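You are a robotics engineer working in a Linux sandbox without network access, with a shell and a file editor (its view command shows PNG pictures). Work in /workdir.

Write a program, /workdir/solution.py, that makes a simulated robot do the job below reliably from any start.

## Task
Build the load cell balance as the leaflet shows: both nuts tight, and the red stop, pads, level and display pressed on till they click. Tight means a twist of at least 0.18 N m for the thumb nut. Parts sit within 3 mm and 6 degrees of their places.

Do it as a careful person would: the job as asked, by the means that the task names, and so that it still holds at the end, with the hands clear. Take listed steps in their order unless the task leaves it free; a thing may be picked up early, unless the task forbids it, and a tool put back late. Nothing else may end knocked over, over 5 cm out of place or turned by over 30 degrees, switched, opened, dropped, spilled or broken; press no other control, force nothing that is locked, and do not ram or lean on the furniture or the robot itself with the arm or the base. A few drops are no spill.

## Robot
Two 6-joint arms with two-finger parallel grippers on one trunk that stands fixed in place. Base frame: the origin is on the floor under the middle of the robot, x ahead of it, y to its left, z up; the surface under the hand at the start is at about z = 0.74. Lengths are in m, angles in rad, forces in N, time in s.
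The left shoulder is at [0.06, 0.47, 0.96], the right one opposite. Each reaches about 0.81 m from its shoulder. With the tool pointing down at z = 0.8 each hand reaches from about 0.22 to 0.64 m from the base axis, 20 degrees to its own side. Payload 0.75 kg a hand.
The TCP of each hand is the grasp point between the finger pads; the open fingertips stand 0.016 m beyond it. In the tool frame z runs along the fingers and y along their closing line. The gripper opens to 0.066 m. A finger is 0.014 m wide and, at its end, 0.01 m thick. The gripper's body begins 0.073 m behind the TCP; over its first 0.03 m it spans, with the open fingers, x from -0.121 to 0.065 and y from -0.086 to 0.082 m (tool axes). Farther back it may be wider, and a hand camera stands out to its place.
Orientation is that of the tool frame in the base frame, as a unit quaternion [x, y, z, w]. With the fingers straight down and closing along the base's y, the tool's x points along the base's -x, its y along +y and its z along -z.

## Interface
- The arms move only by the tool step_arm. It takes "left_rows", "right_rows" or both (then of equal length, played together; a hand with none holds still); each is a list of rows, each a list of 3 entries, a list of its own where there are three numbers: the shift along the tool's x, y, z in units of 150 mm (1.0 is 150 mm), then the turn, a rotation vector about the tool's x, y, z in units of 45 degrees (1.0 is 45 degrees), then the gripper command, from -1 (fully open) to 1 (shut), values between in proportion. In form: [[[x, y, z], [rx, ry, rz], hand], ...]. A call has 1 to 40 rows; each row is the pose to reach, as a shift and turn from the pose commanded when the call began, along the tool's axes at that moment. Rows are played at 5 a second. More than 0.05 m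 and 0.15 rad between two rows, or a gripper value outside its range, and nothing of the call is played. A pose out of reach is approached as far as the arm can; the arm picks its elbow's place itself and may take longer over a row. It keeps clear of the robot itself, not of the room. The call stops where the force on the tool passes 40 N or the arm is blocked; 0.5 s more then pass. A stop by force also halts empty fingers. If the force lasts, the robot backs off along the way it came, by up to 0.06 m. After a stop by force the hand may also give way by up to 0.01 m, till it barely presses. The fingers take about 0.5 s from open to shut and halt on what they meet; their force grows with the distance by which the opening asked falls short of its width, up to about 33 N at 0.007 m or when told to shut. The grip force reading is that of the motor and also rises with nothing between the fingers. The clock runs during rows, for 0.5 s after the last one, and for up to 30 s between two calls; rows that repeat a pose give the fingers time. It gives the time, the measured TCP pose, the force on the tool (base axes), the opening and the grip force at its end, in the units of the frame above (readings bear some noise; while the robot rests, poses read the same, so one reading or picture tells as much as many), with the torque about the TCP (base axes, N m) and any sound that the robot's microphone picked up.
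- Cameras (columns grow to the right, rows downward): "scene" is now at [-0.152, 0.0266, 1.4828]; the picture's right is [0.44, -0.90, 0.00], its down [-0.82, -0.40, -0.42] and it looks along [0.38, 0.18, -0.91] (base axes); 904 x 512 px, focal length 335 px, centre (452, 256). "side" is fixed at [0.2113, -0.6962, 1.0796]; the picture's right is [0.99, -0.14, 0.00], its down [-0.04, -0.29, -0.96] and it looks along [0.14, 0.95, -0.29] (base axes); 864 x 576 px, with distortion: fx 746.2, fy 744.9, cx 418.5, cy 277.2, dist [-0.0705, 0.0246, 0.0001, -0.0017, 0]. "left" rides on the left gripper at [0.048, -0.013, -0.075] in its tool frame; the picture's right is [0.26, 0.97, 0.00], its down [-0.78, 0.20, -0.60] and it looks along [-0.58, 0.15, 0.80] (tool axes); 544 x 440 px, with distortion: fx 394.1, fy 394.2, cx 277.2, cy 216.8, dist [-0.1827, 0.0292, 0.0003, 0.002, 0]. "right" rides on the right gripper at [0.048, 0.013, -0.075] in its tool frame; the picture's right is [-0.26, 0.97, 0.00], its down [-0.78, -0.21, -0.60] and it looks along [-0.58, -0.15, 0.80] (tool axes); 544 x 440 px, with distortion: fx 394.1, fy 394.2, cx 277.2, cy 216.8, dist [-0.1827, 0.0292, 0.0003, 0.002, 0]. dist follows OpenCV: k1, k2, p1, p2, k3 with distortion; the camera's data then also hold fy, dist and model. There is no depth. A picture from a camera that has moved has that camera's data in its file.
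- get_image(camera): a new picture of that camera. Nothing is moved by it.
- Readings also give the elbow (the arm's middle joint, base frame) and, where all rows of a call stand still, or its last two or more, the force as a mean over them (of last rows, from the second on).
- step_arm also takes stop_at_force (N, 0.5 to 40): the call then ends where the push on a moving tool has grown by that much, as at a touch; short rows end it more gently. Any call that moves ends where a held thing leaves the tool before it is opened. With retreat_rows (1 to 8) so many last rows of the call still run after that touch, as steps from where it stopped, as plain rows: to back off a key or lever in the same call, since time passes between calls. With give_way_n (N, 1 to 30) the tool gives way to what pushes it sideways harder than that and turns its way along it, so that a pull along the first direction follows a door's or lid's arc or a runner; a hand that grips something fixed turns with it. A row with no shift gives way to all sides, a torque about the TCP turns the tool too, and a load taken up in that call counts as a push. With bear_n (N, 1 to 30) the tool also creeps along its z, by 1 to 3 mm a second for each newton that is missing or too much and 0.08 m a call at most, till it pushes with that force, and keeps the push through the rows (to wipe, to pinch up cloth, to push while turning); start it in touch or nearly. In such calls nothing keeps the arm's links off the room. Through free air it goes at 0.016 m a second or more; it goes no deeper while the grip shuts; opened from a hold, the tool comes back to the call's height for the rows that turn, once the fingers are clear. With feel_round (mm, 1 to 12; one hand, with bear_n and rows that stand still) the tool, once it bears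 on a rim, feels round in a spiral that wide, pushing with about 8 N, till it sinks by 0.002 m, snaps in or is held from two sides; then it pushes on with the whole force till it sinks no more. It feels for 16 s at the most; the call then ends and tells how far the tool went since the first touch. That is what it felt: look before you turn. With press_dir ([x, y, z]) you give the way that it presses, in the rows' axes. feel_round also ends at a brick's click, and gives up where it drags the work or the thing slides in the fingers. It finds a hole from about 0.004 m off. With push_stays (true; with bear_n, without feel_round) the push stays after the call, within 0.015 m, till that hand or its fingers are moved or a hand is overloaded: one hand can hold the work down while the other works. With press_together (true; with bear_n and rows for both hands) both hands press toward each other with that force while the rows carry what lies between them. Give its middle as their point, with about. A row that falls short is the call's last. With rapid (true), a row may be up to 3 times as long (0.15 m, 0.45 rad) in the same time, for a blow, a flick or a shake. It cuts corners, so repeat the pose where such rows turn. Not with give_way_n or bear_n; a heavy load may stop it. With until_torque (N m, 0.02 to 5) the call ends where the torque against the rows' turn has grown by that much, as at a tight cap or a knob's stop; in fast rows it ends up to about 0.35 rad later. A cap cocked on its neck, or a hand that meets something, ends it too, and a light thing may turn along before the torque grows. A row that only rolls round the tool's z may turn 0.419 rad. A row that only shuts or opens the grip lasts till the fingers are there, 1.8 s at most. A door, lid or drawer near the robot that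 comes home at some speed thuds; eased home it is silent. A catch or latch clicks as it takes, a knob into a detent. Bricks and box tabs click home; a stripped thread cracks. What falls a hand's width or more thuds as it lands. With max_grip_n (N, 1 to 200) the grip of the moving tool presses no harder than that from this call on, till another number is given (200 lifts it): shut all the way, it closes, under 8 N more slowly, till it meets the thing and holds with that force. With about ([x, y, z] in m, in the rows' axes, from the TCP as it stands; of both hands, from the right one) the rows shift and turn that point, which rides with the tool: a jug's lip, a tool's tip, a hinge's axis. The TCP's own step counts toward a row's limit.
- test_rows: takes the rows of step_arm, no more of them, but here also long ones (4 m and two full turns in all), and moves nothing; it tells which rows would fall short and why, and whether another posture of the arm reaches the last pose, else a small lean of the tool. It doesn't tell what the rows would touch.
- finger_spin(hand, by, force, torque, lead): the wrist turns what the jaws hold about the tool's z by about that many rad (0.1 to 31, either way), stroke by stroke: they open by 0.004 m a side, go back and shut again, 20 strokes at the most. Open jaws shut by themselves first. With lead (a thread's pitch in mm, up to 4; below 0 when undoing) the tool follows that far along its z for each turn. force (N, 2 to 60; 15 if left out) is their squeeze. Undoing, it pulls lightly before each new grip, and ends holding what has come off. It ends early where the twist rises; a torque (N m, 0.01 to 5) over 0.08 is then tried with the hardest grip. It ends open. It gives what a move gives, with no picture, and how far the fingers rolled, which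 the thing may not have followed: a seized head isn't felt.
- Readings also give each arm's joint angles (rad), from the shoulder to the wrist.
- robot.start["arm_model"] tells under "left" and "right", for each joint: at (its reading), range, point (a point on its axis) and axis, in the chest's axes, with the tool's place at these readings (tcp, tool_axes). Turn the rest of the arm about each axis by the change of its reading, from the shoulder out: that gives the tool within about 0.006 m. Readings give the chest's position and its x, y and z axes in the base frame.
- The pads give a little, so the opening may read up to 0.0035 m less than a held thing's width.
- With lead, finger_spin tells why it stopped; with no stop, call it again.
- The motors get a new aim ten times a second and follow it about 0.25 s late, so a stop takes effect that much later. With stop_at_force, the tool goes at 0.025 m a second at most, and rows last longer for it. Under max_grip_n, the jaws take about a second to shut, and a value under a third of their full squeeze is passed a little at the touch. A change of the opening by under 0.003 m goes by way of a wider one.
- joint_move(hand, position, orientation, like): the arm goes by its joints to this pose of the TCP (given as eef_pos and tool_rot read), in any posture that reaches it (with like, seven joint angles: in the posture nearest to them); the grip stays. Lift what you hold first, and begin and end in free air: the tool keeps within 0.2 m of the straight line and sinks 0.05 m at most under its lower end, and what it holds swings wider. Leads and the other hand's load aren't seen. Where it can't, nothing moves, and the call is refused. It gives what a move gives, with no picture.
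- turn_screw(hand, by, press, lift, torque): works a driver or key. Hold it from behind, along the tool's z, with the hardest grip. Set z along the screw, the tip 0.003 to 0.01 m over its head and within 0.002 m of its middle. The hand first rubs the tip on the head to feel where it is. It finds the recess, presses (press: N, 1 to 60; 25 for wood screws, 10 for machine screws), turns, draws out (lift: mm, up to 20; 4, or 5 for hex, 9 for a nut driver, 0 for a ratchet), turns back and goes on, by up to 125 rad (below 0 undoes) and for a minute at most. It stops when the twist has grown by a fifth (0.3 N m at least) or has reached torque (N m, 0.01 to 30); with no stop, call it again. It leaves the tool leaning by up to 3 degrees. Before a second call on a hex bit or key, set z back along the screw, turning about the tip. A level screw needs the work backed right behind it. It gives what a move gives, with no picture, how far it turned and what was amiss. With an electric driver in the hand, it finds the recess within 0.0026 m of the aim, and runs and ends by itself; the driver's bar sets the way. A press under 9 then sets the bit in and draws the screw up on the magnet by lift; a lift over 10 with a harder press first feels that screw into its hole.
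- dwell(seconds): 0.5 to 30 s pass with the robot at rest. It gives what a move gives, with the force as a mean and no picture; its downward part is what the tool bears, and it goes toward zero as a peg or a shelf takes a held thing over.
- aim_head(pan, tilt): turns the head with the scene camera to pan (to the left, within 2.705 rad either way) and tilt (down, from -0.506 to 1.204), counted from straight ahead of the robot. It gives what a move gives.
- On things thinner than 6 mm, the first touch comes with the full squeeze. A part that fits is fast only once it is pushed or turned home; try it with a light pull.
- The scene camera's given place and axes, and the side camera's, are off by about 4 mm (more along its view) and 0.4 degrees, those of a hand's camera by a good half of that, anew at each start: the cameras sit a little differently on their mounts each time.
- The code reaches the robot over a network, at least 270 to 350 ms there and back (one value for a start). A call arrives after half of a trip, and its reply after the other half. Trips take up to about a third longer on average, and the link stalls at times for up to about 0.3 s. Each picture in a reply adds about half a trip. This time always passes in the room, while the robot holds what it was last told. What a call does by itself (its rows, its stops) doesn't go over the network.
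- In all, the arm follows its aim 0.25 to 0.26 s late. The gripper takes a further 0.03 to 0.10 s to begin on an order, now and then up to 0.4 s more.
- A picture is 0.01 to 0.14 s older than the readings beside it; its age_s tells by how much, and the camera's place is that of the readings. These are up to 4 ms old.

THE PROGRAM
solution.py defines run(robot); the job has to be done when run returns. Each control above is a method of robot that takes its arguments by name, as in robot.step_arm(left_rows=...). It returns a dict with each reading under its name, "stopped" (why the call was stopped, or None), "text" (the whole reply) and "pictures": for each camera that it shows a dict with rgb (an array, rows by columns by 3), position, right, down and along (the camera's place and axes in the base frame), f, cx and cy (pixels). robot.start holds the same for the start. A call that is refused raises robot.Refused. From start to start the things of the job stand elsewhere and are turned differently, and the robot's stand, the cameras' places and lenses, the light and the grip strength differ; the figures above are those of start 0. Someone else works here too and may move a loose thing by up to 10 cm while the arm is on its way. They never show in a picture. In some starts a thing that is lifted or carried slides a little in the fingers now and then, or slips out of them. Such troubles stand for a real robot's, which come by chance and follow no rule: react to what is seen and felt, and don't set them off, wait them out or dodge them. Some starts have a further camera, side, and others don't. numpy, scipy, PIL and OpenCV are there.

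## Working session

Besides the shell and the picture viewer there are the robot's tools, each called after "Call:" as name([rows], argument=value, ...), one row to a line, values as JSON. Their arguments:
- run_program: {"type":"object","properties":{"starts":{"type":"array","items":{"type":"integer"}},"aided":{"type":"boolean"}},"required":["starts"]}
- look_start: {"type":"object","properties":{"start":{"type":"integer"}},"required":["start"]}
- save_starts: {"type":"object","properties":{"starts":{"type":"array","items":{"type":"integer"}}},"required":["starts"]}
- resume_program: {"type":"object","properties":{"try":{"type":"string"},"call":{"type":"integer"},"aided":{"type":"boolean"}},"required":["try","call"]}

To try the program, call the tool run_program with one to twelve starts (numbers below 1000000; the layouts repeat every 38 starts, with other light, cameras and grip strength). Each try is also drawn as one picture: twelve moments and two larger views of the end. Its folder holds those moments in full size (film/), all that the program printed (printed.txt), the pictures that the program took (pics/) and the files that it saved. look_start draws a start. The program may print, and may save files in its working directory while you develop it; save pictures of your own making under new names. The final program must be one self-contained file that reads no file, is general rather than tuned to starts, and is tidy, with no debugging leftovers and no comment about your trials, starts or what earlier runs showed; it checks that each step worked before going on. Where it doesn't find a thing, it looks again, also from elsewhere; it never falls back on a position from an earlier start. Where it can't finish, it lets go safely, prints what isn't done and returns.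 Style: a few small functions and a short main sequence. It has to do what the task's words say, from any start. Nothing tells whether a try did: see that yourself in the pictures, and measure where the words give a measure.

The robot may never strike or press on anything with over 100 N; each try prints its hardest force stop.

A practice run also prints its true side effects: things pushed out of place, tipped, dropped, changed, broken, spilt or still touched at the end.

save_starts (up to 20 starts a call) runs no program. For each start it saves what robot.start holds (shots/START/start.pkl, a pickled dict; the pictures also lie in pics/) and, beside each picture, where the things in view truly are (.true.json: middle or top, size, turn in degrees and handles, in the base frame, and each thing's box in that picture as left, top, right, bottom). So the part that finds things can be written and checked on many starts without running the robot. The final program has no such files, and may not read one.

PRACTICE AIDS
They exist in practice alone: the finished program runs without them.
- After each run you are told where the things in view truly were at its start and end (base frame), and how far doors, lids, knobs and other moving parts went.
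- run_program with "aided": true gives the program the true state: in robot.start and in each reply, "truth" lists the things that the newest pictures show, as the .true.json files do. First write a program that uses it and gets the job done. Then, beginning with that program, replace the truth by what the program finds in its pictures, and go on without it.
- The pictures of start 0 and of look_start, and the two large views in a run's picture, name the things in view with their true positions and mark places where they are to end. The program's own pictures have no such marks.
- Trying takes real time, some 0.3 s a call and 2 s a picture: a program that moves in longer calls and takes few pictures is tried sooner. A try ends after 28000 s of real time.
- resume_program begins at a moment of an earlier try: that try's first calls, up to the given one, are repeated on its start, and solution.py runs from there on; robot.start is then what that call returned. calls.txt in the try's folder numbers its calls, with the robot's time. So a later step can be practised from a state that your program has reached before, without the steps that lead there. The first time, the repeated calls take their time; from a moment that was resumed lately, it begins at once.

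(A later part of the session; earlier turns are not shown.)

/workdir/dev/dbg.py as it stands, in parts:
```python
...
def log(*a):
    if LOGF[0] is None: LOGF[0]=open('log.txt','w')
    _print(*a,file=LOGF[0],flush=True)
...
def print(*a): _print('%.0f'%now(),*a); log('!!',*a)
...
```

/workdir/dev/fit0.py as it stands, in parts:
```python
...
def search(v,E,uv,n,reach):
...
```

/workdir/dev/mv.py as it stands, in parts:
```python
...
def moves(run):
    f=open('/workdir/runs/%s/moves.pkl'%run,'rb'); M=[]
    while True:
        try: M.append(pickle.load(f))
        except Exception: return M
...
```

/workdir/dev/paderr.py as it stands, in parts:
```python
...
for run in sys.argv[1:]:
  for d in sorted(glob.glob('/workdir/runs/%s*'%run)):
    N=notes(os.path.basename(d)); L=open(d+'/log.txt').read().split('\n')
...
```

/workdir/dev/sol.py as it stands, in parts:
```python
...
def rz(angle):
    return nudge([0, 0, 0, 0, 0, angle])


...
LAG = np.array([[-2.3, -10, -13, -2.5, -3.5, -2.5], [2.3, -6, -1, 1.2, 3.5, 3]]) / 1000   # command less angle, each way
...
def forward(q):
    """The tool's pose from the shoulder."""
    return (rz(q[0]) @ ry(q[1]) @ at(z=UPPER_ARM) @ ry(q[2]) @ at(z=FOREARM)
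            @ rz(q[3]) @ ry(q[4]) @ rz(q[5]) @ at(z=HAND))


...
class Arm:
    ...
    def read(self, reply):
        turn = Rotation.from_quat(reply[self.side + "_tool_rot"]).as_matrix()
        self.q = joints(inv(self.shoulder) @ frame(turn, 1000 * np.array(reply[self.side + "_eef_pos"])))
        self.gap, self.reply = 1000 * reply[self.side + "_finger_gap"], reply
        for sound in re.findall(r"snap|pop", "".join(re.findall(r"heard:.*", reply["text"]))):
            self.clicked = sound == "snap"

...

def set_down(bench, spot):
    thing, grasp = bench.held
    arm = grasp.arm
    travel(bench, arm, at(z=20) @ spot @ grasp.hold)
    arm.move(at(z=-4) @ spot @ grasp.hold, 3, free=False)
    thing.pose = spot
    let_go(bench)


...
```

```bash
cd /workdir; awk '/^  level /{p=1} p' runs/028_start93/log.txt | sed -n 69,125p | cut -c1-150
```

```text
  lower -12.29 [ 1.11 -0.62  0.  ] [-3.0, 7.2, 18.2] False
    ['heard: snap']
  lower -15.14 [ 1.42 -0.92  0.  ] [-4.9, 6.5, 23.7] True
   stopped: stopped in row 1 (left hand): the force on the tool passed its limit at 40 N (the readings
!! level: the arm was stopped in row 1 (left hand): the force on the tool passed its limit at 40 N (the readings are from after the stop)
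  found pan 1.0 [ 585. -182.  740.] 0
  found display 0.92 [ 372. -119.  740.] 0
  found level 0.46 [369. -19. 754.] 0
  level level right 0 0 [369. -19.]
  [174] sight 0.94 68 [-2.   0.2 -1.3] [ 0.  0. -0.]
  [175] sight 0.89 64 [ 0.5 -0.1 -0.2] [ 0.  0. -0.]
  grip 28.8 22 [0.91 0.96 1.89]
!! level: the fingers missed the level
  found pan 1.0 [ 585. -182.  740.] 0
  found display 0.91 [ 372. -119.  740.] 0
  found level 0.44 [369. -19. 754.] 0
  level level right 0 0 [369. -19.]
  [176] sight 0.93 67 [-1.8  0.  -1.3] [ 0.  0. -0.]
  [177] sight 0.89 64 [ 0. -0.  0.] [-0.  0. -0.]
  grip 28.6 22 [0.32 0.64 1.6 ]
!! level: the fingers missed the level
  found pan 1.0 [ 582. -182.  740.] 0
  found display 0.9 [ 372. -119.  740.] 0
  found level 0.5 [369. -20. 754.] 0
  level level right 0 0 [369. -20.]
  [178] sight 0.92 66 [-2.1  0.6 -1.4] [ 0.  0. -0.]
  [179] sight 0.90 65 [-0.1 -0.1  0. ] [ 0.  0. -0.]
    ['heard: pop']
  grip 20.8 22 [ 0.72  0.63 -0.03]
  [180] held 0.96 46 [-0.5 -0.1  0.8] [-2.  2.  0.]
  [181] held 0.91 43 [-0.1 -0.   0.1] [1. 2. 0.]
  [182] plate True 0.90 74 [-0.4 -1.3  0.3] [-1.  1. -2.]
  lined [1.04 1.49 0.35] 0.89
  [183] held 0.98 46 [-0. -0.  0.] [-0.  1.  0.]
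  [184] plate True 0.97 59 [-0.1 -0.1  0.9] [-1.  1. -1.]
  lined [ 0.58  0.3  -0.16] 0.9
  lower 2.0 [-0.45  0.06  1.75] [-4.3, -6.1, 2.6] False
  lower -0.86 [-0.65 -0.34 -0.26] [-0.1, -0.9, 4.3] False
  lower -3.71 [-0.03  0.64 -0.17] [-6.9, -10.7, 5.1] False
    ['heard: snap']
  lower -6.57 [-0.33  0.25 -1.28] [-9.3, -14.1, 9.2] True
  [185] plate True 0.98 55 [-0.2  0.1  0.6] [-1.  1. -0.]
  [186] built 0.88 63 [ 0.2  0.2 -0.6] [-0.  0. -0.]
kept level t=1521.4 cpu 124
  display display right 25 0 [ 372. -119.]
  [187] sight 0.85 154 [ 2.3  1.1 -0.2] [  -1.   -0. 3083.]
  display display right 25 0 [ 374. -118.]
  [188] sight 0.94 171 [ 3.  -0.7 -0.5] [ 0. -1.  2.]
  [189] sight 0.95 167 [ 0.3 -0.   0.3] [ 0. -3. -0.]
  grip 34.8 36 [ 0.36  0.04 -0.42]
  [190] held 0.86 125 [-0.3 -0.2 -0.1] [-4. -3.  4.]
  staging [352.03  56.55 754.  ]
  display display left 0 0 [352.  57.]
  [191] sight 0.98 179 [-1.2  3.1 -0.1] [-0. -0. -5.]
  [192] sight 0.99 176 [ 0.2  0.1 -0.1] [-0. -1. -1.]
  grip 35.1 36 [-0.86 -0.95 -0.2 ]
  [193] held 0.99 155 [-0.1 -0.7  0.1] [-5. -7. -1.]
```

```bash
cd /workdir; awk '/^kept second spacer/{p=1} /^kept second nut/{p=0} p' runs/028_start92/log.txt | grep -vE "regrip|stroke|effort" | sed -E 's/ +/ /g; s/\. / /g' | cut -c1-100 | head -150
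```

```text
kept second spacer t=609.8 cpu 58
 carrier display right 35 0 [561 -8.]
 [72] sight 0.83 146 [-3.2 4.1 0.2] [-0 -1 -2.]
 [73] sight 0.70 125 [-0.2 0.2 0.2] [-0 -2 -2.]
 grip 34.8 36 [-0.54 -1.54 2.59]
 [74] held 0.84 115 [ 1.3 -1.8 -0.6] [-2 -5 4.]
 staging [ 474 -209 740.]
 carrier carrier right 0 0 [ 378 -251.]
 [75] sight 0.84 183 [ 1.6 1.7 -0.5] [-0 -0 31.]
 [76] sight 0.68 112 [0.2 0.2 0 ] [-1 -0 0.]
 grip 23.3 24 [-0.96 -0.93 -0.49]
 [77] held 0.62 81 [ 0.5 -1.2 -0.4] [-8 3 1.]
 [78] held 0.68 90 [ 0.1 -0 -0.2] [ 3 -3 0.]
 [79] plate True 1.00 39 [-0.6 -0.3 -0.3] [-0 0 3.]
 [80] built 0.00 0 [-0 0 0.] [-0 -0 0.]
 lined [-1.07 -2.02 -3.37] 0.75
 [81] held 0.70 93 [-0 -0 0.] [-0 1 -0.]
 [82] plate True 1.00 43 [-0.3 0.2 -0.1] [-0 -0 1.]
 [83] built 0.00 0 [-0 0.1 -0 ] [-0 -0 -2.]
 lined [-0.68 -2.61 -2.35] 0.74
 lower 14.0 [ 2.75 2.78 18.53] [8.9, 9.3, -2.8] False
 [84] held 0.70 93 [-0 -0 0.] [-0 1 -0.]
 [85] plate True 1.00 44 [ 0.3 -0 -0.1] [-0 -0 0.]
 [86] built 0.00 0 [-0 -0 0.] [-0 -0 0.]
 lined [-1.1 -2.81 -4.26] 0.73
 lower 14.0 [ 2.35 1.62 18.71] [13.4, 14.9, -3.1] False
 lower 9.5 [ 3.66 2.8 16.09] [8.9, 10.4, 10.3] False
 [87] held 0.69 92 [-0 -0 -0.] [-1 1 -1.]
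 [88] plate True 1.00 42 [-0.2 0.1 -0.1] [-0 0 0.]
 [89] built 0.00 0 [ 0 0 -0.] [ 0 0 -0.]
 lined [ 0.08 -2.03 -3.05] 0.74
 lower 14.0 [ 2.58 2.42 19.03] [14.6, 16.3, -3.8] False
 [90] held 0.67 89 [-0 0 -0.] [ 2 -0 0.]
 [91] plate True 1.00 41 [ 0.1 0 -0.1] [-0 -0 -0.]
 [92] built 0.00 0 [ 0 -0 0.] [-0 0 0.]
 lined [-0.72 -2.36 -3.18] 0.75
 lower 14.0 [ 1.2 3.02 17.96] [11.7, 14.3, -2.1] False
 lower 9.5 [ 3 2.81 16.13] [0.9, 1.9, 6.7] False
 [93] held 0.68 90 [ 0 -0 -0.] [-0 -0 -0.]
 [94] plate True 1.00 43 [0.1 0.5 0 ] [-0 -0 -0.]
 [95] built 0.00 0 [-0 0.2 -0 ] [-0 -0 -3.]
 lined [ 0.39 -2.35 -3.82] 0.75
 lower 14.0 [ 3.47 1.58 16.72] [-12.8, -14.8, 1.2] False
 [96] held 0.70 93 [-0 0 -0.] [-0 1 -0.]
 [97] plate True 1.00 41 [ 0.2 0.1 -0.1] [-0 -0 0.]
 [98] built 0.00 0 [ 0 -0 -0.] [-0 -0 0.]
 lined [-1.8 -2.43 -3.17] 0.78
 lower 14.0 [ 1.52 1.47 17.35] [-8.3, -9.4, 0.9] False
 lower 9.5 [ 3.75 2.04 16.53] [14.0, 15.2, -1.0] False
!! carrier: the carrier does not go on
 found pan 0.99 [ 579 -302 740.] 0
 found display 0.97 [ 480 -206 740.] 0
 found pad 0.96 [294 157 740.] 0
 found thumb nut 0.92 [459 295 740.] 0
 found carrier 0.9 [ 393 -284 740.] 30
 found level 0.9 [423 223 740.] 0
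 found pad 0.73 [594 268 740.] 0
 found pad 0.58 [285 121 740.] 0
 found pad 0.52 [ 651 -110 740.] 0
 carrier carrier right 0 0 [ 393 -284.]
 [99] sight 0.85 193 [ 2 1.7 -0.1] [ 0 -0 0.]
 [100] sight 0.66 111 [ 0.1 0.2 -0.1] [ 0 -1 1.]
 grip 23.5 24 [-1.9 -0.51 -0.93]
 [101] held 0.75 99 [ 0.4 -0.8 -0.3] [-10 7 2.]
 [102] held 0.65 86 [ 0.1 0 -0.1] [ 4 -6 2.]
 [103] plate True 0.95 37 [-0 -0.2 -0 ] [ 1 0 -2.]
 [104] built 0.00 0 [ 0 -0 0.] [ 0 -0 0.]
 lined [ 0.77 -1.32 -0.83] 0.78
 [105] held 0.66 87 [-0 0 0.] [1 0 0.]
 [106] plate True 1.00 43 [0.2 0 0 ] [-0 0 1.]
 [107] built 0.00 0 [ 0 0 -0.] [0 0 0.]
 lined [-0.33 -0.03 -0.03] 0.78
 lower 14.0 [ 2.23 0.25 15.83] [-11.7, -12.6, 0.3] False
 lower 9.5 [ 2.77 0.62 15.94] [8.5, 11.0, -0.2] False
 [108] held 0.70 93 [ 0 -0 -0.] [ 1 -1 0.]
 [109] plate True 1.00 43 [0.1 0.2 0 ] [-1 -0 0.]
 [110] built 0.00 0 [ 0 -0 0.] [-0 0 -0.]
 lined [-0.49 -0.02 0.33] 0.79
 lower 14.0 [ 1.11 -0.49 15.17] [-12.6, -12.7, 0.2] False
 lower 9.5 [ 2.15 2.68 16.27] [13.2, 14.2, -0.8] False
 [111] held 0.71 94 [-0 -0 -0.] [-0 1 -0.]
 [112] plate True 1.00 43 [ 0.1 0.1 -0 ] [-1 -0 0.]
 [113] built 0.00 0 [-0 -0 0.] [ 0 0 -0.]
 lined [-0.53 -1.09 -2.67] 0.78
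 lower 14.0 [ 3.1 1.82 16.27] [3.8, 4.3, 7.2] False
 [114] held 0.69 91 [-0 -0 -0.] [-0 0 -1.]
 [115] plate True 1.00 44 [-0 0.2 -0.1] [-0 -0 1.]
 [116] built 0.00 0 [-0 -0 0.] [ 0 0 -0.]
 lined [-1.33 -1.39 -1.43] 0.77
 lower 14.0 [ 2.51 2.15 18.06] [5.4, 6.0, -4.7] False
 lower 9.5 [ 2.92 2.25 15.97] [-4.5, -2.5, 7.3] False
 [117] held 0.70 93 [ 0 -0 0.] [ 0 -2 -0.]
 [118] plate True 1.00 42 [-0.1 0.2 -0.1] [-0 -0 0.]
 [119] built 0.00 0 [ 0 0 -0.] [0 0 0.]
 lined [-0.24 -0.5 -1.1 ] 0.78
 lower 14.0 [ 2.51 1.34 16.59] [-7.3, -8.4, 1.3] False
 lower 9.5 [ 2.94 2.31 16.39] [13.6, 14.8, -0.8] False
 [120] held 0.69 91 [-0 0 0.] [-0 0 -0.]
 [121] plate True 1.00 42 [0 0.2 0.1] [-0 -0 1.]
 [122] built 0.00 0 [ 0 0 -0.] [ 0 -0 -0.]
 lined [-0.32 -2.59 -2.89] 0.8
 lower 14.0 [ 2.09 0.82 16.1 ] [4.7, 4.4, 2.0] False
 lower 9.5 [ 2.2 1.99 15.79] [11.3, 11.5, 0.0] False
!! carrier: the carrier does not go on
 found pan 0.99 [ 582 -299 740.] 0
 found display 0.97 [ 483 -206 740.] 0
 found pad 0.95 [297 160 740.] 0
 found thumb nut 0.94 [462 295 740.] 0
 found carrier 0.92 [ 402 -284 740.] 30
 found level 0.88 [423 220 740.] 0
 found pad 0.68 [600 271 740.] 0
 found pad 0.59 [288 121 740.] 0
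 found pad 0.51 [ 651 -110 740.] 0
 carrier carrier right 0 0 [ 402 -284.]
 [123] sight 0.83 187 [ 1.1 1.9 -0.1] [-0 -0 -5.]
 [124] sight 0.63 103 [ 0.1 0.2 -0.2] [-0 -0 -0.]
 grip 23.3 24 [-3.45 -0.1 -1.33]
 [125] held 0.66 87 [ 1.5 -0.5 0.1] [-10 -1 -4.]
 [126] held 0.68 90 [ 0.1 -0 -0.2] [ 2 -3 0.]
 [127] plate True 1.00 39 [-0.1 -0 -0 ] [-0 0 0.]
 [128] built 0.00 0 [0 0 0.] [0 0 0.]
 lined [ 0.14 -1.79 -0.85] 0.77
 [129] held 0.71 94 [ 0 0 -0.1] [ 2 -1 1.]
 [130] plate True 1.00 42 [-0.2 0 0 ] [0 0 0.]
 [131] built 1.00 9 [-0 0.1 -0 ] [-0 -0 -3.]
 lined [-0.25 -0.19 1.43] 0.77
 lower 14.0 [ 2.1 0.71 15.53] [12.2, 14.0, -1.0] False
 lower 9.5 [ 1.69 0.41 11.42] [2.4, 1.5, 4.0] False
 lower 5.0 [ 1.28 -0.56 5.24] [-1.3, -0.7, 2.3] False
 lower 0.5 [1.29 0.33 3.64] [2.9, 0.8, 5.4] False
 lower -4.0 [1.29 0.14 0.95] [2.6, 2.0, 3.6] False
 [132] plate True 1.00 56 [ 0.2 0 -0.3] [-0 -0 -0.]
 [133] built 0.76 130 [-0.5 -0.4 -0.4] [ 0 -0 3.]
kept carrier t=1071.2 cpu 92
 second nut thumb nut left 2 0 [462 295.]
 [134] sight 0.88 75 [-3.9 -3.6 -0.7] [ 0 -0 -0.]
 [135] sight 0.96 81 [ 0.2 -0.2 -0 ] [-0 0 -0.]
 grip 24.9 26 [-0.42 -0.53 0.23]
 [136] held 0.87 55 [-0.1 -0.1 0.3] [ 1 3 -0.]
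 staging [348.98 -27.77 754 ]
 second nut thumb nut right 2 0 [349 -28.]
 [137] sight 0.81 69 [ 0.4 -0.2 -0.8] [-0 0 -0.]
 [138] sight 0.76 65 [0 0.3 0 ] [ 0 -0 -0.]
 grip 24.5 26 [-1.63 2.2 -4.13]
 [139] held 0.63 41 [-0.5 2 -0.2] [ 8 -3 -0.]
 [140] held 0.75 49 [-0.6 0.2 0.7] [-1 5 -0.]
 [141] plate True 0.83 63 [ 0.1 0.1 -0 ] [-1 0 -1.]
 [142] built 0.72 87 [ 0.3 -0.2 0.1] [0 1 2.]
 lined [-1.24 -0.31 -0.83] 0.7
 [143] held 0.73 47 [-0.1 -0 0.1] [-0 2 0.]
```

```bash
cd /workdir; cat > dev/mvs.py <<'E'
import pickle,sys,numpy as np
np.set_printoptions(precision=1,suppress=True,linewidth=200)
def load(p):
    f=open(p,'rb');o=[]
    while 1:
        try:o.append(pickle.load(f))
        except EOFError:return o
M=load('/workdir/runs/%s/moves.pkl'%sys.argv[1]); t0,t1=map(float,sys.argv[2:4]); last={}
f=lambda v:' '.join('%5.1f'%x for x in v*1000)
for m in M:
    p=last.get(m['side'])
    if t0<m['t']<t1 and p: print('%4.0f'%m['t'],m['side'][0],'%-16s'%'/'.join(w[:6] for w in m['who'][1:3]),'dc',f(np.clip(m['command']-p['command'],-.099,.099)),'| dq',f(np.clip(m['q']-p['q'],-.099,.099)),'| c-q',f(m['command']-m['q']),'|',(m['lag'][:,[0,1,2,4]].T.ravel()*1000).round().astype(int))
    last[m['side']]=m
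E
dev/py dev/mvs.py 028_start92 660 760
```

```text
 661 r move/approa      dc  35.7  99.0 -41.7   0.8 -99.0   1.1 | dq  30.3  99.0 -39.8   0.5 -99.0  -2.2 | c-q   4.9 -13.5   2.6   5.4 -11.1  -2.3 | [ -2   3 -17  -8  -8   5  -5   2]
 664 r creep/settle     dc   2.4   6.3   0.3  -5.4  13.9  11.6 | dq   5.9   4.5  -0.2  -9.1  -1.3  17.3 | c-q   1.4 -11.7   3.1   9.0   4.1  -8.0 | [ -2   3 -17 -11  -7   5  -7   2]
 667 r move/pick        dc  -6.3  60.4  15.3   5.3 -88.0 -10.4 | dq  -7.3  58.5   4.9  10.7 -76.8 -14.1 | c-q   2.4  -9.8  13.6   3.6  -7.1  -4.3 | [ -2   3 -17 -11  -7   5  -7   3]
 669 r creep/settle     dc   5.2   4.0 -14.6  -4.2  24.8   7.5 | dq   7.4   5.8  -9.2  -6.4  20.2  12.3 | c-q   0.1 -11.5   8.2   5.8  -2.6  -9.1 | [ -2   3 -17 -11  -7   5  -7   3]
 672 r creep/settle     dc  -5.2 -36.8  14.6   4.2 -24.8  -7.5 | dq  -5.2  -4.6   6.8   6.4 -18.9 -10.1 | c-q   0.1 -43.7  16.0   3.6  -8.4  -6.5 | [ -2   2 -17 -11  -7   5  -7   1]
 675 r creep/settle     dc   4.9  37.8 -17.0  -4.1  27.3   1.6 | dq   2.3   6.2  -5.0   1.9  22.9  -3.9 | c-q   2.8 -12.0   4.0  -2.4  -4.1  -1.0 | [ -2   2 -17 -11  -7   5  -7   1]
 676 r pick/mount       dc   0.0  -0.0   0.0  -0.0   0.0   0.0 | dq   1.0   0.5   0.1  -7.1  -2.1   6.7 | c-q   1.7 -12.6   3.9   4.7  -2.0  -7.7 | [ -2   2 -17 -12  -7   5  -7   0]
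 679 r move/pick        dc   0.9 -89.8 -12.9  -1.7  62.3   3.7 | dq  -0.7 -56.3 -16.5   5.3  68.5  -6.3 | c-q   3.3 -46.2   7.6  -2.3  -8.3   2.3 | [ -2   2 -17 -12  -7   5  -7   0]
 684 r travel/fit_on    dc  99.0  99.0 -99.0   7.3  99.0 -99.0 | dq  99.0  99.0 -99.0   4.3  99.0 -99.0 | c-q   4.9 -42.3  14.4   0.8  -5.3  -0.7 | [ -2   3 -18 -12  -7   5  -7   0]
 687 r move/line_u      dc   3.4  44.4  60.9  -8.5 -79.5   2.0 | dq   2.7  22.7  47.8  -6.3 -68.0   0.2 | c-q   5.7 -20.6  27.5  -1.4 -16.8   1.2 | [ -2   3 -18 -12  -7   5  -7   0]
 690 r creep/settle     dc   0.9  11.0 -28.5   0.7  28.4   0.8 | dq  -0.4  18.4 -18.8  -0.5  18.5  -2.0 | c-q   6.9 -27.9  17.8  -0.2  -6.9   4.0 | [ -2   3 -18 -16  -7   5  -8   0]
 693 r creep/settle     dc  -0.1 -53.9  32.9   3.7 -36.7  -0.4 | dq   2.8 -19.2  29.0   2.1 -31.9   1.6 | c-q   4.0 -62.6  21.8   1.4 -11.7   1.9 | [ -2   3 -18 -21  -7   5  -8   0]
 696 r creep/settle     dc   0.1  43.7 -22.8  -2.1  26.1  -0.1 | dq  -0.2   0.5  -8.5  -1.3  16.1  -0.3 | c-q   4.3 -19.4   7.5   0.6  -1.7   2.1 | [ -2   3 -20 -21  -7   5  -8   0]
 700 r move/line_u      dc  -5.1  -1.9  28.5   2.8 -36.3  -4.9 | dq  -3.1   2.5  19.9   1.5 -26.6  -1.4 | c-q   2.3 -23.8  16.2   1.9 -11.4  -1.4 | [ -2   4 -20 -20  -7   5  -8   0]
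 702 r creep/settle     dc   5.4   8.7 -17.2  -2.5  16.7   4.2 | dq   0.7   5.8 -14.2  -1.8  10.5  -0.5 | c-q   7.0 -21.0  13.2   1.2  -5.2   3.4 | [ -1   4 -20 -21  -7   5  -8   0]
 704 r creep/settle     dc   1.1   7.5 -14.2  -1.8  14.9   1.2 | dq   1.2   4.4 -10.0  -1.6   9.8  -0.1 | c-q   6.8 -17.9   9.0   1.0  -0.1   4.7 | [ -1   4 -20 -21  -7   5  -8   0]
 708 r creep/settle     dc  -0.5 -54.1  33.8   4.4 -36.4  -0.9 | dq   0.7  -8.8  22.2   3.1 -23.6   2.0 | c-q   5.7 -63.1  20.5   2.3 -12.8   1.9 | [ -1   4 -20 -19  -7   5  -8   0]
 711 r creep/settle     dc   0.3  49.2 -21.5  -2.9  23.6   0.4 | dq   1.1  10.5 -15.8  -2.6  21.6   1.3 | c-q   4.9 -24.5  14.8   2.0 -10.8   0.9 | [ -1   4 -22 -19  -7   5  -8   0]
 713 r creep/settle     dc   0.9   6.8 -15.8  -2.6  16.4   1.3 | dq   0.2   6.7 -14.4  -3.7  12.0   0.7 | c-q   5.6 -24.3  13.4   3.0  -6.5   1.5 | [ -1   4 -22 -21  -7   5  -8   0]
 717 r creep/lower      dc  -1.3 -50.1  44.3   5.6 -54.1  -6.0 | dq   0.2  -9.2  30.4   6.1 -43.9  -5.8 | c-q   4.2 -65.3  27.3   2.6 -16.7   1.3 | [ -1   4 -22 -21  -7   5  -8   0]
 719 r move/insert      dc  -5.4 -15.2 -15.7   0.1  37.9   4.0 | dq  -3.3 -19.3  -4.3   0.7  29.6   2.8 | c-q   2.0 -61.1  15.9   1.9  -8.4   2.6 | [ -1   4 -22 -21  -7   5  -8   0]
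 722 r move/line_u      dc   5.0  46.1   7.4   0.8 -20.4  -5.2 | dq   0.5   3.1   9.5   1.3 -20.8  -2.1 | c-q   6.5 -18.2  13.8   1.5  -8.1  -0.5 | [ -1   4 -21 -21  -7   5  -8   0]
 724 r creep/settle     dc  -0.1   9.6 -14.8  -2.1  14.3   4.1 | dq   2.8  14.9 -17.7  -4.9  17.3   3.7 | c-q   3.6 -23.5  16.7   4.3 -11.1  -0.1 | [ -1   4 -21 -20  -7   5  -8   0]
 727 r creep/settle     dc   1.7   7.9 -17.7  -4.9  18.4   2.6 | dq   0.6   9.5 -20.1  -2.9  22.9   2.1 | c-q   4.7 -25.1  19.1   2.3 -15.6   0.4 | [ -1   4 -21 -21  -7   5  -8   0]
 730 r creep/settle     dc  -6.7 -55.7  34.9   6.9 -37.5  -6.5 | dq  -5.0 -16.8  30.8   6.1 -36.7  -5.5 | c-q   2.9 -63.9  23.2   3.2 -16.3  -0.6 | [ -1   4 -21 -21  -7   5  -8   0]
 734 r creep/settle     dc   5.6  50.0 -24.2  -3.7  26.3   4.5 | dq   2.0   9.7 -17.7  -0.7  24.1  -4.0 | c-q   6.5 -23.6  16.7   0.1 -14.1   7.9 | [  0   4 -23 -21  -7   5  -8   0]
 736 r creep/settle     dc   0.3   9.4 -17.7  -0.7  18.5   1.1 | dq   0.7   8.2 -17.3  -1.5  13.4   7.7 | c-q   6.1 -22.4  16.3   1.0  -9.0   1.2 | [  0   4 -23 -21  -7   5  -8   0]
 740 r creep/lower      dc  -0.9 -53.4  48.8   4.5 -58.9  -5.3 | dq   0.5 -14.3  46.1   1.9 -54.1  -7.1 | c-q   4.8 -61.4  18.9   3.6 -13.7   3.0 | [  0   4 -23 -21  -7   5  -8   0]
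 742 r move/lower       dc  -0.0  47.3   4.8  -0.0 -10.4   4.1 | dq  -0.0   2.1   5.0  -0.9 -17.1   0.6 | c-q   4.7 -16.2  18.7   4.5  -7.1   6.5 | [  0   4 -23 -21  -7   5  -8   0]
 745 r move/insert      dc   0.1 -62.6 -32.4   0.1  48.3  -0.2 | dq   0.3 -16.5 -17.9  -0.9  44.7   6.3 | c-q   4.6 -62.2   4.2   5.5  -3.5  -0.0 | [  0   4 -23 -21  -7   5  -8   0]
 748 r move/line_u      dc  -6.8  51.4  -1.2   1.4 -15.3  -7.0 | dq  -3.8  11.7  -7.7   1.5 -10.3  -1.1 | c-q   1.7 -22.6  10.6   5.4  -8.5  -5.9 | [  0   4 -22 -21  -7   5  -8   0]
 750 r creep/settle     dc   5.8  12.8 -11.6  -5.5  23.6   1.3 | dq   3.0  11.1 -14.9  -2.7  20.1  -1.1 | c-q   4.5 -20.9  13.9   2.6  -5.1  -3.5 | [  0   4 -22 -21  -7   5  -8   0]
 752 r creep/settle     dc   1.0   8.0 -14.9  -2.7  15.3   5.8 | dq   1.8   8.1 -14.8  -1.3  14.8   1.7 | c-q   3.7 -21.0  13.8   1.2  -4.6   0.6 | [  0   4 -22 -21  -7   5  -8   0]
 756 r creep/settle     dc  -6.7 -60.0  40.9   8.6 -43.7  -7.7 | dq  -4.7 -15.2  25.2   6.7 -26.7 -11.3 | c-q   1.7 -65.7  29.5   3.0 -21.5   4.2 | [  0   4 -22 -21  -7   5  -8   0]
 760 r creep/settle     dc   4.7  54.4 -30.5  -3.1  32.9   4.4 | dq   5.1   7.7  -7.3  -6.8  16.5  13.5 | c-q   1.3 -19.1   6.3   6.7  -5.0  -4.9 | [  0   4 -24 -21  -7   5  -8   0]
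```

```bash
cd /workdir; cat > dev/drift.py <<'E'
import pickle,sys,glob,numpy as np
from sol import *
def load(p):
    f=open(p,'rb');o=[]
    while 1:
        try:o.append(pickle.load(f))
        except EOFError:return o
for d in sorted(sum((glob.glob('/workdir/runs/%s*'%r) for r in sys.argv[1:]),[])):
  M=load(d+'/moves.pkl')
  for side in 'left','right':
    m=[x for x in M if x['side']==side]; out=[]
    for p,x in zip(m,m[1:]):
        if x['who'][1] in('travel','move','creep') and not any(w in x['who'] for w in('lower','set_down')) and abs(x['q']-p['q'])[[1,2,4]].min()>0.01:
            q=x['q']; way=(q>p['q']).astype(int); L=LAG.copy(); L[0,1]-=0.025*np.sin(q[1])+0.019*np.sin(q[1]+q[2])
            if x['who'][1]=='travel': continue
            e=(forward(x['command']-L[way,range(6)])-forward(q))[:3,3]; e=rz(-q[0])[:3,:3]@e
            out.append((x['t'],*e))
    o=np.array(out); s=''
    if len(o):
      for t in range(0,2600,200):
        i=(o[:,0]>t)&(o[:,0]<t+200)
        if i.sum()>3: s+=' %d:(%.0f %.0f %.0f)'%(t,*np.median(o[i,1:],0))
    print(d[-7:],side[0],s.replace('-0','0'))
E
dev/py dev/drift.py 028
```

```text
start78 l  200:(0 0 0) 400:(0 0 1) 800:(0 1 0) 1200:(0 0 0)
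start78 r  1000:(3 -2 1) 1400:(3 -1 2)
start80 l  200:(0 0 1) 400:(0 0 -1) 1200:(1 1 -1)
start80 r  600:(0 1 0) 1000:(0 0 1) 1200:(0 0 0) 1400:(0 1 0)
start81 l  0:(0 0 0) 200:(0 -1 0) 800:(1 0 3) 1000:(0 0 1) 1600:(1 0 1) 1800:(1 -1 -1) 2000:(1 0 1)
start81 r  600:(-1 1 -1) 800:(-2 1 -1) 2200:(-1 1 -1)
start82 l  0:(0 0 -2) 200:(0 0 0) 600:(0 0 1) 800:(0 0 0) 1400:(-1 0 -2) 1600:(0 1 1) 1800:(-1 1 -1) 2000:(0 1 0)
start82 r  800:(-1 -2 3) 1000:(-1 -1 3) 1200:(-1 -1 1) 1600:(0 0 0) 2200:(1 1 2) 2400:(0 1 2)
start83 l  0:(0 0 0) 200:(0 0 1) 600:(1 0 1) 1000:(0 0 0) 1200:(0 0 1)
start83 r  600:(1 -1 -1) 1600:(0 1 1)
start85 l  0:(0 0 -1) 200:(-1 0 0) 800:(-1 -1 0) 1000:(0 0 0)
start85 r  1200:(0 0 1)
start87 l  0:(-1 0 0) 200:(-1 0 -1) 600:(0 0 0) 800:(-1 0 -1) 1000:(0 0 1)
start87 r  1200:(1 1 2)
start88 l  0:(0 0 1) 200:(-1 0 -1) 400:(1 0 0) 800:(0 0 0) 1000:(0 0 0) 1200:(-1 0 0)
start88 r  600:(0 -1 1) 1000:(1 -2 2) 1200:(1 -2 2)
start91 l  0:(0 0 0) 200:(0 -1 1) 400:(0 0 1) 1000:(-2 0 -2) 1400:(-1 -2 0) 1600:(-2 0 -2) 1800:(-1 -1 0) 2000:(-1 -1 -2) 2200:(-2 -1 -1)
start91 r  600:(0 -1 1) 2200:(0 0 1)
start92 l  0:(0 0 0) 200:(1 -1 1) 400:(0 -1 1) 1600:(-1 -3 1) 1800:(-1 -2 2)
start92 r  600:(-3 2 1) 800:(-3 2 0) 1000:(-2 2 1) 1200:(-2 2 0) 2000:(1 0 1) 2200:(1 0 1) 2400:(0 -1 1)
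start93 l  0:(0 -1 0) 200:(0 0 -1) 800:(0 -1 0) 1000:(0 0 0) 1200:(0 0 1)
start93 r  600:(2 0 3) 1400:(0 -2 0) 1600:(1 -3 0)
start94 l  200:(0 0 -1) 400:(0 0 0) 600:(0 0 0) 800:(0 1 0) 1000:(0 0 1)
start94 r 
```

```bash
cd /workdir; awk '/^kept carrier/{p=1} /^kept second nut/{p=0} p' runs/028_start92/log.txt | grep -vE "regrip|stroke|effort|found|plate|built" | sed -E 's/ +/ /g; s/\. / /g' | cut -c1-100 | head -70; echo; awk '/^kept carrier/{p=1} /^kept second nut/{p=0} p' runs/028_start81/log.txt | grep -vE "regrip|stroke|effort|found|plate|built" | sed -E 's/ +/ /g; s/\. / /g' | cut -c1-100 | head -60
```

```text
kept carrier t=1071.2 cpu 92
 second nut thumb nut left 2 0 [462 295.]
 [134] sight 0.88 75 [-3.9 -3.6 -0.7] [ 0 -0 -0.]
 [135] sight 0.96 81 [ 0.2 -0.2 -0 ] [-0 0 -0.]
 grip 24.9 26 [-0.42 -0.53 0.23]
 [136] held 0.87 55 [-0.1 -0.1 0.3] [ 1 3 -0.]
 staging [348.98 -27.77 754 ]
 second nut thumb nut right 2 0 [349 -28.]
 [137] sight 0.81 69 [ 0.4 -0.2 -0.8] [-0 0 -0.]
 [138] sight 0.76 65 [0 0.3 0 ] [ 0 -0 -0.]
 grip 24.5 26 [-1.63 2.2 -4.13]
 [139] held 0.63 41 [-0.5 2 -0.2] [ 8 -3 -0.]
 [140] held 0.75 49 [-0.6 0.2 0.7] [-1 5 -0.]
 lined [-1.24 -0.31 -0.83] 0.7
 [143] held 0.73 47 [-0.1 -0 0.1] [-0 2 0.]
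 lined [-1.06 -0.29 -1.08] 0.71
 lower 4.5 [1.11 0.93 7.15] [-8.7, -9.8, 0.9] False
 lower 1.0 [1.95 4.09 7.34] [14.5, 16.4, 0.1] False
 [146] held wide 0.78 51 [-2.2 0.2 0.6] [ 6 76 0.]
 lined [-1.14 -1.24 -2.57] 0.81
 lower 4.5 [2.41 2.44 8.47] [13.9, 14.3, -2.3] False
 lower 1.0 [2.83 4.01 7.65] [3.4, 5.1, 7.9] False
 [149] held wide 0.83 53 [-0.9 -0.1 0.2] [-4 83 -0.]
 lined [-3.41 -1.01 -3.78] 0.95
 lower 4.5 [0.47 1.63 7.94] [-0.7, -0.6, 3.6] False
 lower 1.0 [2.36 3.86 8.22] [10.3, 12.9, -0.6] False
 [152] held 0.88 56 [-0.1 0 0 ] [-1 4 -0.]
 lined [-0.68 -0.48 -1.48] 0.97
 lower 4.5 [ 1.38 -0.58 6.31] [-7.1, -7.8, 2.0] False
 lower 1.0 [ 1.32 -0.63 6.28] [6.3, 6.1, 1.6] False
 [155] held 0.81 52 [-0.2 0 -0.1] [2 3 0.]
 lined [-0.02 -0.41 -0.39] 0.96
 lower 4.5 [1.43 2.05 8.71] [11.3, 13.6, -2.6] False
 lower 1.0 [2.36 2.64 8.03] [-6.1, -6.3, 6.1] False
 [158] held 0.80 52 [-0.2 -0 -0 ] [ 3 20 0.]
 lined [ 0.06 -0.62 1.19] 1.01
 lower 4.5 [-0.01 0.73 6.24] [-5.4, -7.0, 5.0] False
 lower 1.0 [0.01 0.63 6.25] [6.3, 8.4, -1.1] False
!! second nut: the second nut does not go on
 second nut thumb nut right 2 0 [ 354 -188.]
 [161] sight 0.86 72 [-0.6 1.7 -0.2] [ 0 -0 0.]
 [162] sight 0.88 75 [ 0 -0.1 0.2] [0 0 0.]
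 grip 24.1 26 [-0.17 -0.01 0.57]
 [163] held 0.85 52 [ 0.4 -0.1 -0.3] [-4 3 -0.]
 stopped: stopped in row 8 (right hand): the held thing left the tool; the commanded pose is now the
!! second nut: the arm was stopped in row 8 (right hand): the held thing left the tool
 second nut thumb nut right 2 0 [ 386 -137.]
 [164] sight 0.79 66 [-1.7 0.8 0 ] [0 0 0.]
 [165] sight 0.76 64 [0.1 0.2 0 ] [-0 0 0.]
 grip 24.9 26 [ 0.81 0.45 -0.16]
 [166] held wide 0.81 52 [-0.9 1.1 0.1] [36 47 0.]
 [167] held 0.80 51 [-0.2 0.2 0.2] [1 4 0.]
 lined [ 0.2 0.5 -0.78] 0.84
 [170] held 0.86 55 [-0.1 -0 0 ] [ 5 -3 -0.]
 lined [-1 0.34 -3.84] 0.86
 lower 4.5 [-0.02 -0.54 6.03] [-6.2, -9.5, 4.2] False
 lower 1.0 [ 0.07 -0.43 5.93] [-2.8, -5.5, 8.5] False
 screw 2.5 0.15 2.51 [ 0.86 1.07 0.75 -0.03 1.28 0.15]
 stopped: stopped in row 5 (right hand): the torque grew by the amount asked; the commanded pose is 
 screwed [441.38 -50.88 808.86] (435.0 -45.0 816.0 -60.0) (413.0 -22.0 768.0 -91.0) (436.0 8.0 791.0

kept carrier t=893.2 cpu 81
 second nut thumb nut left 30 0 [633 112.]
 [103] sight 0.95 82 [-3.3 -3.7 1.2] [-0 -0 0.]
 [104] sight 0.96 82 [-0.1 0.1 0.2] [-0 0 0.]
 grip 24.8 26 [ 0.82 -0.35 1.44]
 [105] held 0.83 50 [-0.4 -0.4 0.6] [-9 10 -0.]
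 staging [349.68 7.2 754 ]
 second nut thumb nut left 5 0 [350 7.]
 [106] sight 0.74 63 [ 3.1 -2.9 -0.6] [ 0 -0 -0.]
 [107] sight 0.77 65 [-0.1 0.2 0.4] [-0 -0 0.]
 grip 25.0 26 [0.94 0.25 1.73]
 [108] held 0.76 48 [-0.3 0.5 0.4] [5 2 1.]
 [109] held 0.75 47 [-0.5 0.1 0.4] [-0 10 -0.]
 lined [ 0.51 -0.47 -2.08] 0.57
 [112] held 0.73 45 [-0.1 0.1 0.2] [-1 6 0.]
 lined [-0.75 0.17 -2.5 ] 0.56
 lower 4.5 [0.15 0 6.25] [-6.0, 9.4, 5.1] False
 lower 1.0 [0.03 0.19 6.26] [13.0, -15.9, 0.7] False
 [115] held 0.74 46 [-0.1 0.1 -0 ] [1 6 0.]
 lined [-0.4 -0.09 0.54] 0.59
 lower 4.5 [ 1.09 -0.45 6.3 ] [-7.6, 10.3, -0.1] False
 lower 1.0 [ 1.1 -0.42 6.28] [9.1, -10.6, 0.2] False
 [118] held 0.81 50 [-1.1 0.2 -0.2] [ 4 10 -0.]
 lined [ 0.18 -0.37 -0.32] 0.58
 lower 4.5 [-1.1 -0.28 6.12] [-10.8, 13.1, 2.6] False
 lower 1.0 [-0.95 -0.24 6.05] [9.5, -14.4, 2.8] False
 [121] held 0.79 48 [-0.1 -0.2 -0.6] [ 1 7 -0.]
 lined [-1.66 -0.54 -2.42] 0.63
 lower 4.5 [ 1.25 -0.31 6.6 ] [1.8, -2.7, 5.5] False
 lower 1.0 [ 1.22 -0.15 6.53] [14.9, -19.3, -0.3] False
 [124] held 0.79 48 [-0.6 0.2 -0.2] [ 5 15 0.]
 lined [0.7 0.04 0.44] 0.62
 lower 4.5 [-1.27 0.13 6.42] [1.4, -3.1, -4.1] False
 lower 1.0 [-0.76 -0.35 6.3 ] [-19.0, 22.8, 4.8] False
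 [127] held 0.80 49 [ 1 -0.3 -0 ] [ 7 15 -0.]
 lined [ 0.57 0.08 -0.28] 0.66
 lower 4.5 [-0.36 1.14 6.58] [3.7, -5.4, -2.6] False
 lower 1.0 [-0.26 1.06 6.36] [0.5, -0.3, 13.8] False
!! second nut: the second nut does not go on
 second nut thumb nut left 7 0 [543 148.]
 [130] sight 0.91 77 [-2 -2.4 0.7] [ 0 -0 0.]
 [131] sight 0.96 81 [-0 0.1 0.4] [0 0 0.]
 grip 24.8 26 [-0.75 -0.18 -0.33]
 [132] held 0.78 49 [0 0 0.1] [3 7 0.]
 [133] held 0.74 46 [-0.2 0 0.1] [ 1 4 -0.]
 lined [0.5 0.99 0.01] 0.65
 [136] held 0.70 43 [-0.2 0 0.2] [ 4 7 -0.]
 lined [0.41 0.29 1.14] 0.65
 lower 4.5 [-0.25 0.31 6.3 ] [-11.8, 17.3, 1.3] False
 lower 1.0 [-0.38 0.49 6.32] [3.1, -3.5, -4.8] False
 [139] held 0.80 49 [ 0.1 -0.1 -0.2] [ 6 10 -0.]
 lined [1.38 0.17 1.28] 0.7
 lower 4.5 [-0.66 0.18 6.42] [-4.7, 5.9, 5.5] False
 lower 1.0 [-0.05 0.1 5.71] [4.1, -6.2, 12.8] False
 screw 7.5 -0.11 1.21 [-0.91 1.12 0.65 0.06 1.24 -0.11]
 stopped: stopped in row 5 (left hand): the torque grew by the amount asked; the commanded pose is n
 screwed [440.72 5.61 809.5 ] (435.0 9.0 816.0 -7.0) (414.0 31.0 768.0 -90.0) (435.0 62.0 791.0 -90.
```

```bash
cd /workdir; awk '/^kept level/{p=1} /^kept display/{p=0} p' runs/028_start92/log.txt | grep -vE "found|plate|built" | sed -E 's/ +/ /g; s/\. / /g' | cut -c1-100 | head -70; echo;  grep -B14 -A8 "cannot be set" runs/028_start78/log.txt | sed -E 's/ +/ /g; s/\. / /g' | cut -c1-100
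```

```text
kept level t=2149.6 cpu 178
 display display right 10 0 [ 480 -206.]
 [277] sight 0.80 146 [-0.6 -1.9 -0.1] [ -1 -0 -3034.]
 display display right -16 0 [ 481 -204.]
 [278] sight 0.76 139 [-0.8 0.3 0 ] [0 0 3.]
 [279] sight 0.74 135 [ 0.1 -0.4 0 ] [ 0 -0 -1.]
 grip 34.7 36 [0 0.08 0.48]
 [280] held 0.87 138 [-0.6 -0.4 0 ] [-2 9 -1.]
 [281] held 0.95 150 [0.1 0.1 0 ] [ 5 1 -0.]
 lined [-1.63 0.45 0.55] 0.86
 [283] held 0.82 129 [ 0 0.1 -0.1] [5 3 0.]
 lined [-0.28 0.08 -0.03] 0.85
 lower 1.0 [0.39 0.62 5.25] [-6.8, -11.5, 6.0] False
 lower -1.71 [0.91 0.84 5.07] [-4.5, -6.7, 9.9] False
 [285] held 0.94 149 [-0.1 -0 0.1] [-1 -0 -1.]
 lined [-0.64 0.47 0.98] 0.86
 lower 1.0 [0.99 0.34 5.18] [-5.6, -9.5, 7.9] False
 lower -1.71 [1.28 0.64 4.98] [-2.7, -6.2, 10.0] False
 [287] held 0.94 148 [-0 0 -0.] [ 1 -0 -0.]
 lined [ 0.02 -0.15 0.46] 0.86
 lower 1.0 [0.56 0.74 5.07] [-8.5, -13.8, 6.4] False
 lower -1.71 [1.03 0.99 5.3 ] [-11.2, -17.2, 7.5] False
 [289] held 0.83 131 [ 0.1 0 -0.2] [ 2 2 -0.]
 lined [0.2 0.43 0.67] 0.85
 lower 1.0 [1.12 1.68 5.01] [-1.1, -3.0, 5.2] False
 lower -1.71 [1.44 2.19 4.73] [-6.1, -5.9, 6.7] False
 [291] held 0.86 136 [ 0 -0.1 -0.1] [-2 -2 1.]
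 lined [-0.13 0.36 0.72] 0.84
 lower 1.0 [1.36 1.47 4.96] [-0.9, -3.2, 5.4] False
 lower -1.71 [1.87 2.46 4.75] [5.4, 7.0, 10.8] False
 [293] held 0.90 142 [-0.2 0.1 0.3] [ 2 1 -1.]
 lined [ 0.2 0.44 -0.64] 0.84
 lower 1.0 [1.15 1.73 5.86] [-8.8, -13.6, 4.1] False
 lower -1.71 [1.8 3.72 5.07] [3.0, 4.1, 8.7] False
!! display: the display does not go on
 display display right -8 0 [ 417 -209.]
 [295] sight 0.93 169 [ 4.1 0.2 -0.5] [ 0 -0 110.]
 [296] sight 0.99 178 [-0.2 -0.2 0.2] [ 0 -0 -0.]
 grip 34.7 36 [ 0.15 0.76 -1.63]
 [297] held 0.85 134 [0.3 0.6 0.4] [11 -2 3.]
 [298] held 0.94 149 [ 0.1 0.1 -0 ] [ 8 2 -1.]
 lined [-1.61 0.56 0.75] 0.63
 [300] held 0.91 145 [ 0.7 -0.3 -0.9] [-5 -4 3.]
 lined [-0.01 0.68 1.6 ] 0.63
 lower 1.0 [1.46 1.81 4.59] [-3.7, -5.9, 6.1] False
 lower -1.71 [1.09 1.77 4.18] [7.8, 12.7, 10.7] False
 lower -4.43 [1.69 3.36 4.46] [-6.4, -11.2, 6.0] False
 [302] held 0.92 145 [-0 -0.1 0.3] [-6 -9 -5.]
 lined [-0.13 -0.2 -0.64] 0.64
 lower 1.0 [0 0.39 2.62] [-3.8, -4.7, 2.7] False
 lower -1.71 [0.32 0.68 0.92] [7.7, 14.3, -2.1] False
 lower -4.43 [0.33 0.67 0.81] [7.7, 12.5, -1.2] False
 ['heard: snap']
 lower -7.14 [-0.36 -0.05 -0.5 ] [2.7, 4.7, 15.7] True

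 lined [-0.45 -0.39 1.56] 0.95
 lower 4.0 [ 0.01 -0.15 3.32] [-7.1, 9.4, 1.3] False
 lower 1.25 [-0.05 -0.16 1.32] [10.6, -14.1, -3.1] False
 lower -1.5 [0.34 0.12 0.26] [1.4, -0.5, 5.7] False
 ['heard: snap']
 lower -4.25 [ 0.04 0.13 -0.74] [-2.2, 2.3, 10.5] True
 [127] plate True 0.79 89 [-0.7 -0.1 0.4] [ 1 -1 1.]
 [128] built 0.98 41 [-0.1 -0 0.1] [-0 -0 -0.]
kept pad 2 t=1020.0 cpu 76
 pad 3 pad right 20 0 [546 -65.]
 [129] sight 1.00 42 [-5.4 -3 -1.2] [ 0 -0 -0.]
 [130] sight 1.00 42 [ 0.2 0.1 -0.2] [ 0 -0 -0.]
 grip 13.0 14 [2.89 0.58 3.52]
 [131] held wide 0.94 17 [-0.8 0.1 1.6] [ 26 -13 3.]
!! pad 3: the pad cannot be set as it is held
 found pan 0.99 [ 570 -212 740.] 0
 found display 0.95 [621 115 740.] 108
 found pad 0.76 [585 -2 740.] 0
 found level 0.74 [687 367 740.] 0
 found pad 0.7 [546 -65 740.] 0
 pad 3 pad right 20 0 [546 -65.]
 [132] sight 1.00 42 [-2.8 0 -1.3] [ 0 -0 -0.]
 [133] sight 1.00 42 [-0.3 0 -0.1] [-0 -0 -0.]
```

```bash
cd /workdir; python3 dev/land.py 028 | cut -c1-220; cat dev/land.py; dev/py dev/relerr.py display 028 | tail -20
```

```text
left free 116 hover [ 0.04 -0.01  0.34] [0.56 0.4  1.06] land [ 0.12 -0.14  0.24] [0.5  0.5  0.89]
left touch 112 hover [-0.07  0.08 -0.08] [0.78 0.35 1.04] land [ 0.54 -0.67  2.75] [0.71 0.64 0.95]
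right free 28 hover [0.17 0.21 0.39] [0.82 0.76 1.15] land [-0.08 -0.15 -0.04] [0.75 0.55 1.43]
right touch 56 hover [-0.37 -0.51 -1.06] [0.69 0.97 2.1 ] land [1.09 1.   3.  ] [1.06 0.89 1.12]
red stop [1, 1, 1, 1, 1, 1, 1, 1, 1, 1, 1, 1]
first spacer [1, 1, 1, 1, 1, 1, 1, 1, 1, 1, 1, 1]
load cell [1, 1, 1, 1, 1, 1, 1, 1, 1, 1, 1, 1]
first nut [1, 1, 1, 1, 1, 1, 1, 1, 1, 1, 1, 2]
second spacer [1, 1, 1, 1, 1, 1, 1, 1, 1, 1, 1, 2]
carrier [1, 1, 1, 1, 1, 1, 1, 1, 1, 4, 6, 13]
second nut [1, 1, 1, 1, 1, 1, 1, 1, 1, 6, 7, 8]
pad [1, 1, 1, 1, 1, 1, 1, 1, 1, 1, 1, 1, 1, 1, 1, 1, 1, 1, 1, 1, 1, 1, 1, 1, 1, 1, 1, 1, 1, 1, 1, 1, 1, 1, 1, 1, 1, 2, 2, 2, 4, 4, 7, 7, 7, 10, 15, 31]
level [1, 1, 1, 1, 1, 1, 1, 1, 1, 4, 7, 7]
display [1, 1, 1, 1, 1, 1, 1, 1, 1, 1, 4, 8]
pan [1, 1, 1, 1, 1, 1, 1, 1, 1, 1, 1]
import re,sys,glob,numpy as np
np.set_printoptions(precision=2,suppress=True,linewidth=200)
SEAT={'red stop':(22,-23),'first spacer':(22,83),'load cell':(22,30),'first nut':(22,83),'level':(-55,-95),'display':(-54,70)}
rows=[]; tries={}
for d in sorted(glob.glob('/workdir/runs/%s*'%sys.argv[1])):
    L=open(d+'/log.txt').read().split('\n'); cur=None; prev=''
    for l in L:
        m=re.match(r'  (red stop|first spacer|load cell|first nut|second spacer|carrier|second nut|pad \d|level|display|pan) .* (left|right) (-?\d+) ',l)
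        if m: cur=(m[1],m[2],int(m[3]))
        if l.startswith('  lined'): lined=np.array(re.findall(r'-?\d+\.?\d*',l),float); prev='lined'
        if l.startswith('  lower') and prev=='lined':
            v=np.array(re.findall(r'-?\d+\.?\d*',l),float); prev='lower'
            rows.append((cur[1]=='left',lined[3],*lined[:3],*v[1:3],v[3]-v[0])); tries.setdefault(cur[0].split(' ')[0] if 'pad' in cur[0] else cur[0],{}).setdefault(d+cur[0],[]).append(1)
R=np.array(rows)
for side in 1,0:
    for name,sel in ('free',R[:,7]<1.5),('touch',R[:,7]>=1.5):
        r=R[(R[:,0]==side)&sel]; print('left' if side else 'right',name,len(r),'hover',r[:,2:5].mean(0),r[:,2:5].std(0),'land',r[:,5:8].mean(0),r[:,5:8].std(0))
for k,v in tries.items(): print(k,sorted(len(x) for x in v.values()))
028_start78 display 174:[-0.5 -0.5  0.9] l0 t1
028_start80 display 184:[ 0.3  0.3 -0.2] l16 t0
028_start81 display 255:[-0.4 -0.   0.8] l1 t1
028_start82 display 296:[0.2 0.8 0.4] l9 t0
028_start83 display 192:[ 0.7 -0.8  0.5] l0 t1
028_start85 display 169:[0.3 0.1 1. ] l1 t1
028_start87 display 172:[ 0.2 -1.   0.2] l1 t1
028_start88 display 175:[-0.7 -0.5 -0.5] l2 t1
028_start91 display 306:[1.4 0.1 1.1] l4 t1
028_start92 display 283:[-0.  -0.1  0.1] l15 t0 285:[ 0.6 -0.2  0.3] l15 t1 287:[ 0.1 -0.1 -0.1] l15 t0 289:[ 0.2 -0.6  0.3] l15 t1 291:[ 0.2 -0.4 -0.4] l14 t1 293:[0.6 0.4 0.1] l15 t0
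028_start93 display 196:[ 0.7  0.3 -0.1] l0 t0
028_start94 display 194:[-0.3  0.8  0.8] l1 t1 196:[-0.4  0.1  0.6] l1 t2 198:[0.2 0.4 0.6] l1 t1 200:[0.3 0.7 1.3] l1 t1
```

```bash
cd /workdir; python3 - <<'E'
import re,glob
for d in sorted(glob.glob('runs/02[589]_start*')):
    cur=None; out={}
    L=open(d+'/log.txt').read().split('\n')
    for i,l in enumerate(L):
        m=re.match(r'  (first nut|second nut|second spacer|pad 1) ',l)
        if m: cur=m[1] if 'nut' in m[1] else None
        if cur and l.startswith('  lower 1.0'):
            v=list(map(float,re.findall(r'-?\d+\.?\d*',l)))
            out.setdefault(cur,[]).append('%.1f'%v[3])
        if cur and l.startswith('  screw '):
            m=re.search(r'\(\S+ \S+ (\S+) ',L[i+1]+L[i+2]+L[i+3]); out[cur].append('-> %s'%(m[1] if m else '?'))
    print(d[-11:],' | '.join(' '.join(v) for v in out.values()))
E
```

```text
/025_start0 4.9 -> 801.0 | 5.4 -> 822.0
/025_start1 5.3 -> 801.0 | 6.2 5.4 -> 822.0
025_start27 3.0 -> 801.0 | 4.7 -> 822.0
/025_start3 5.4 -> 801.0 | 8.2 8.4 8.3 6.0 5.9 -> 822.0
025_start30 4.9 -> 801.0 | 4.9 -> 822.0
025_start46 5.1 -> 801.0 | 5.7 -> 822.0
025_start48 5.5 -> 801.0 | 5.7 -> 822.0
025_start51 4.9 -> 801.0 | 5.4 -> 822.0
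025_start52 4.8 -> 801.0 | 7.8 5.9 -> 822.0
025_start59 5.7 -> 801.0 | 6.4 6.5 6.1 7.1 5.8 -> 822.0
025_start64 5.2 -> 801.0 | 6.2 6.5 5.5 -> 822.0 -> 822.0 -> 821.0 -> 817.0
028_start78 5.8 -> 801.0 | 5.7 -> 822.0
028_start80 5.4 -> 801.0 | 5.7 -> 822.0
028_start81 5.5 -> 801.0 | 6.3 6.3 6.0 6.5 6.3 6.4 6.3 5.7 -> 822.0
028_start82 5.3 -> 801.0 -> 795.0 | 6.5 6.1 8.6 6.7 7.6 4.9 -> 822.0
028_start83 6.1 5.4 -> 801.0 | 4.0 -> 822.0
028_start85 5.1 -> 801.0 | 5.5 -> 822.0
028_start87 4.6 -> 801.0 | 5.3 -> 822.0
028_start88 4.4 -> 801.0 | 5.7 -> 822.0
028_start91 5.5 -> 801.0 | 6.0 -> 822.0
028_start92 5.7 -> 801.0 | 7.3 7.7 8.2 6.3 8.0 6.2 5.9 -> 822.0
028_start93 4.1 -> 801.0 | 5.8 -> 822.0
028_start94 5.2 -> 801.0 | 5.6 -> 822.0
029_start27 4.3
029_start82 5.5
029_start83 5.0
029_start85 5.4
```

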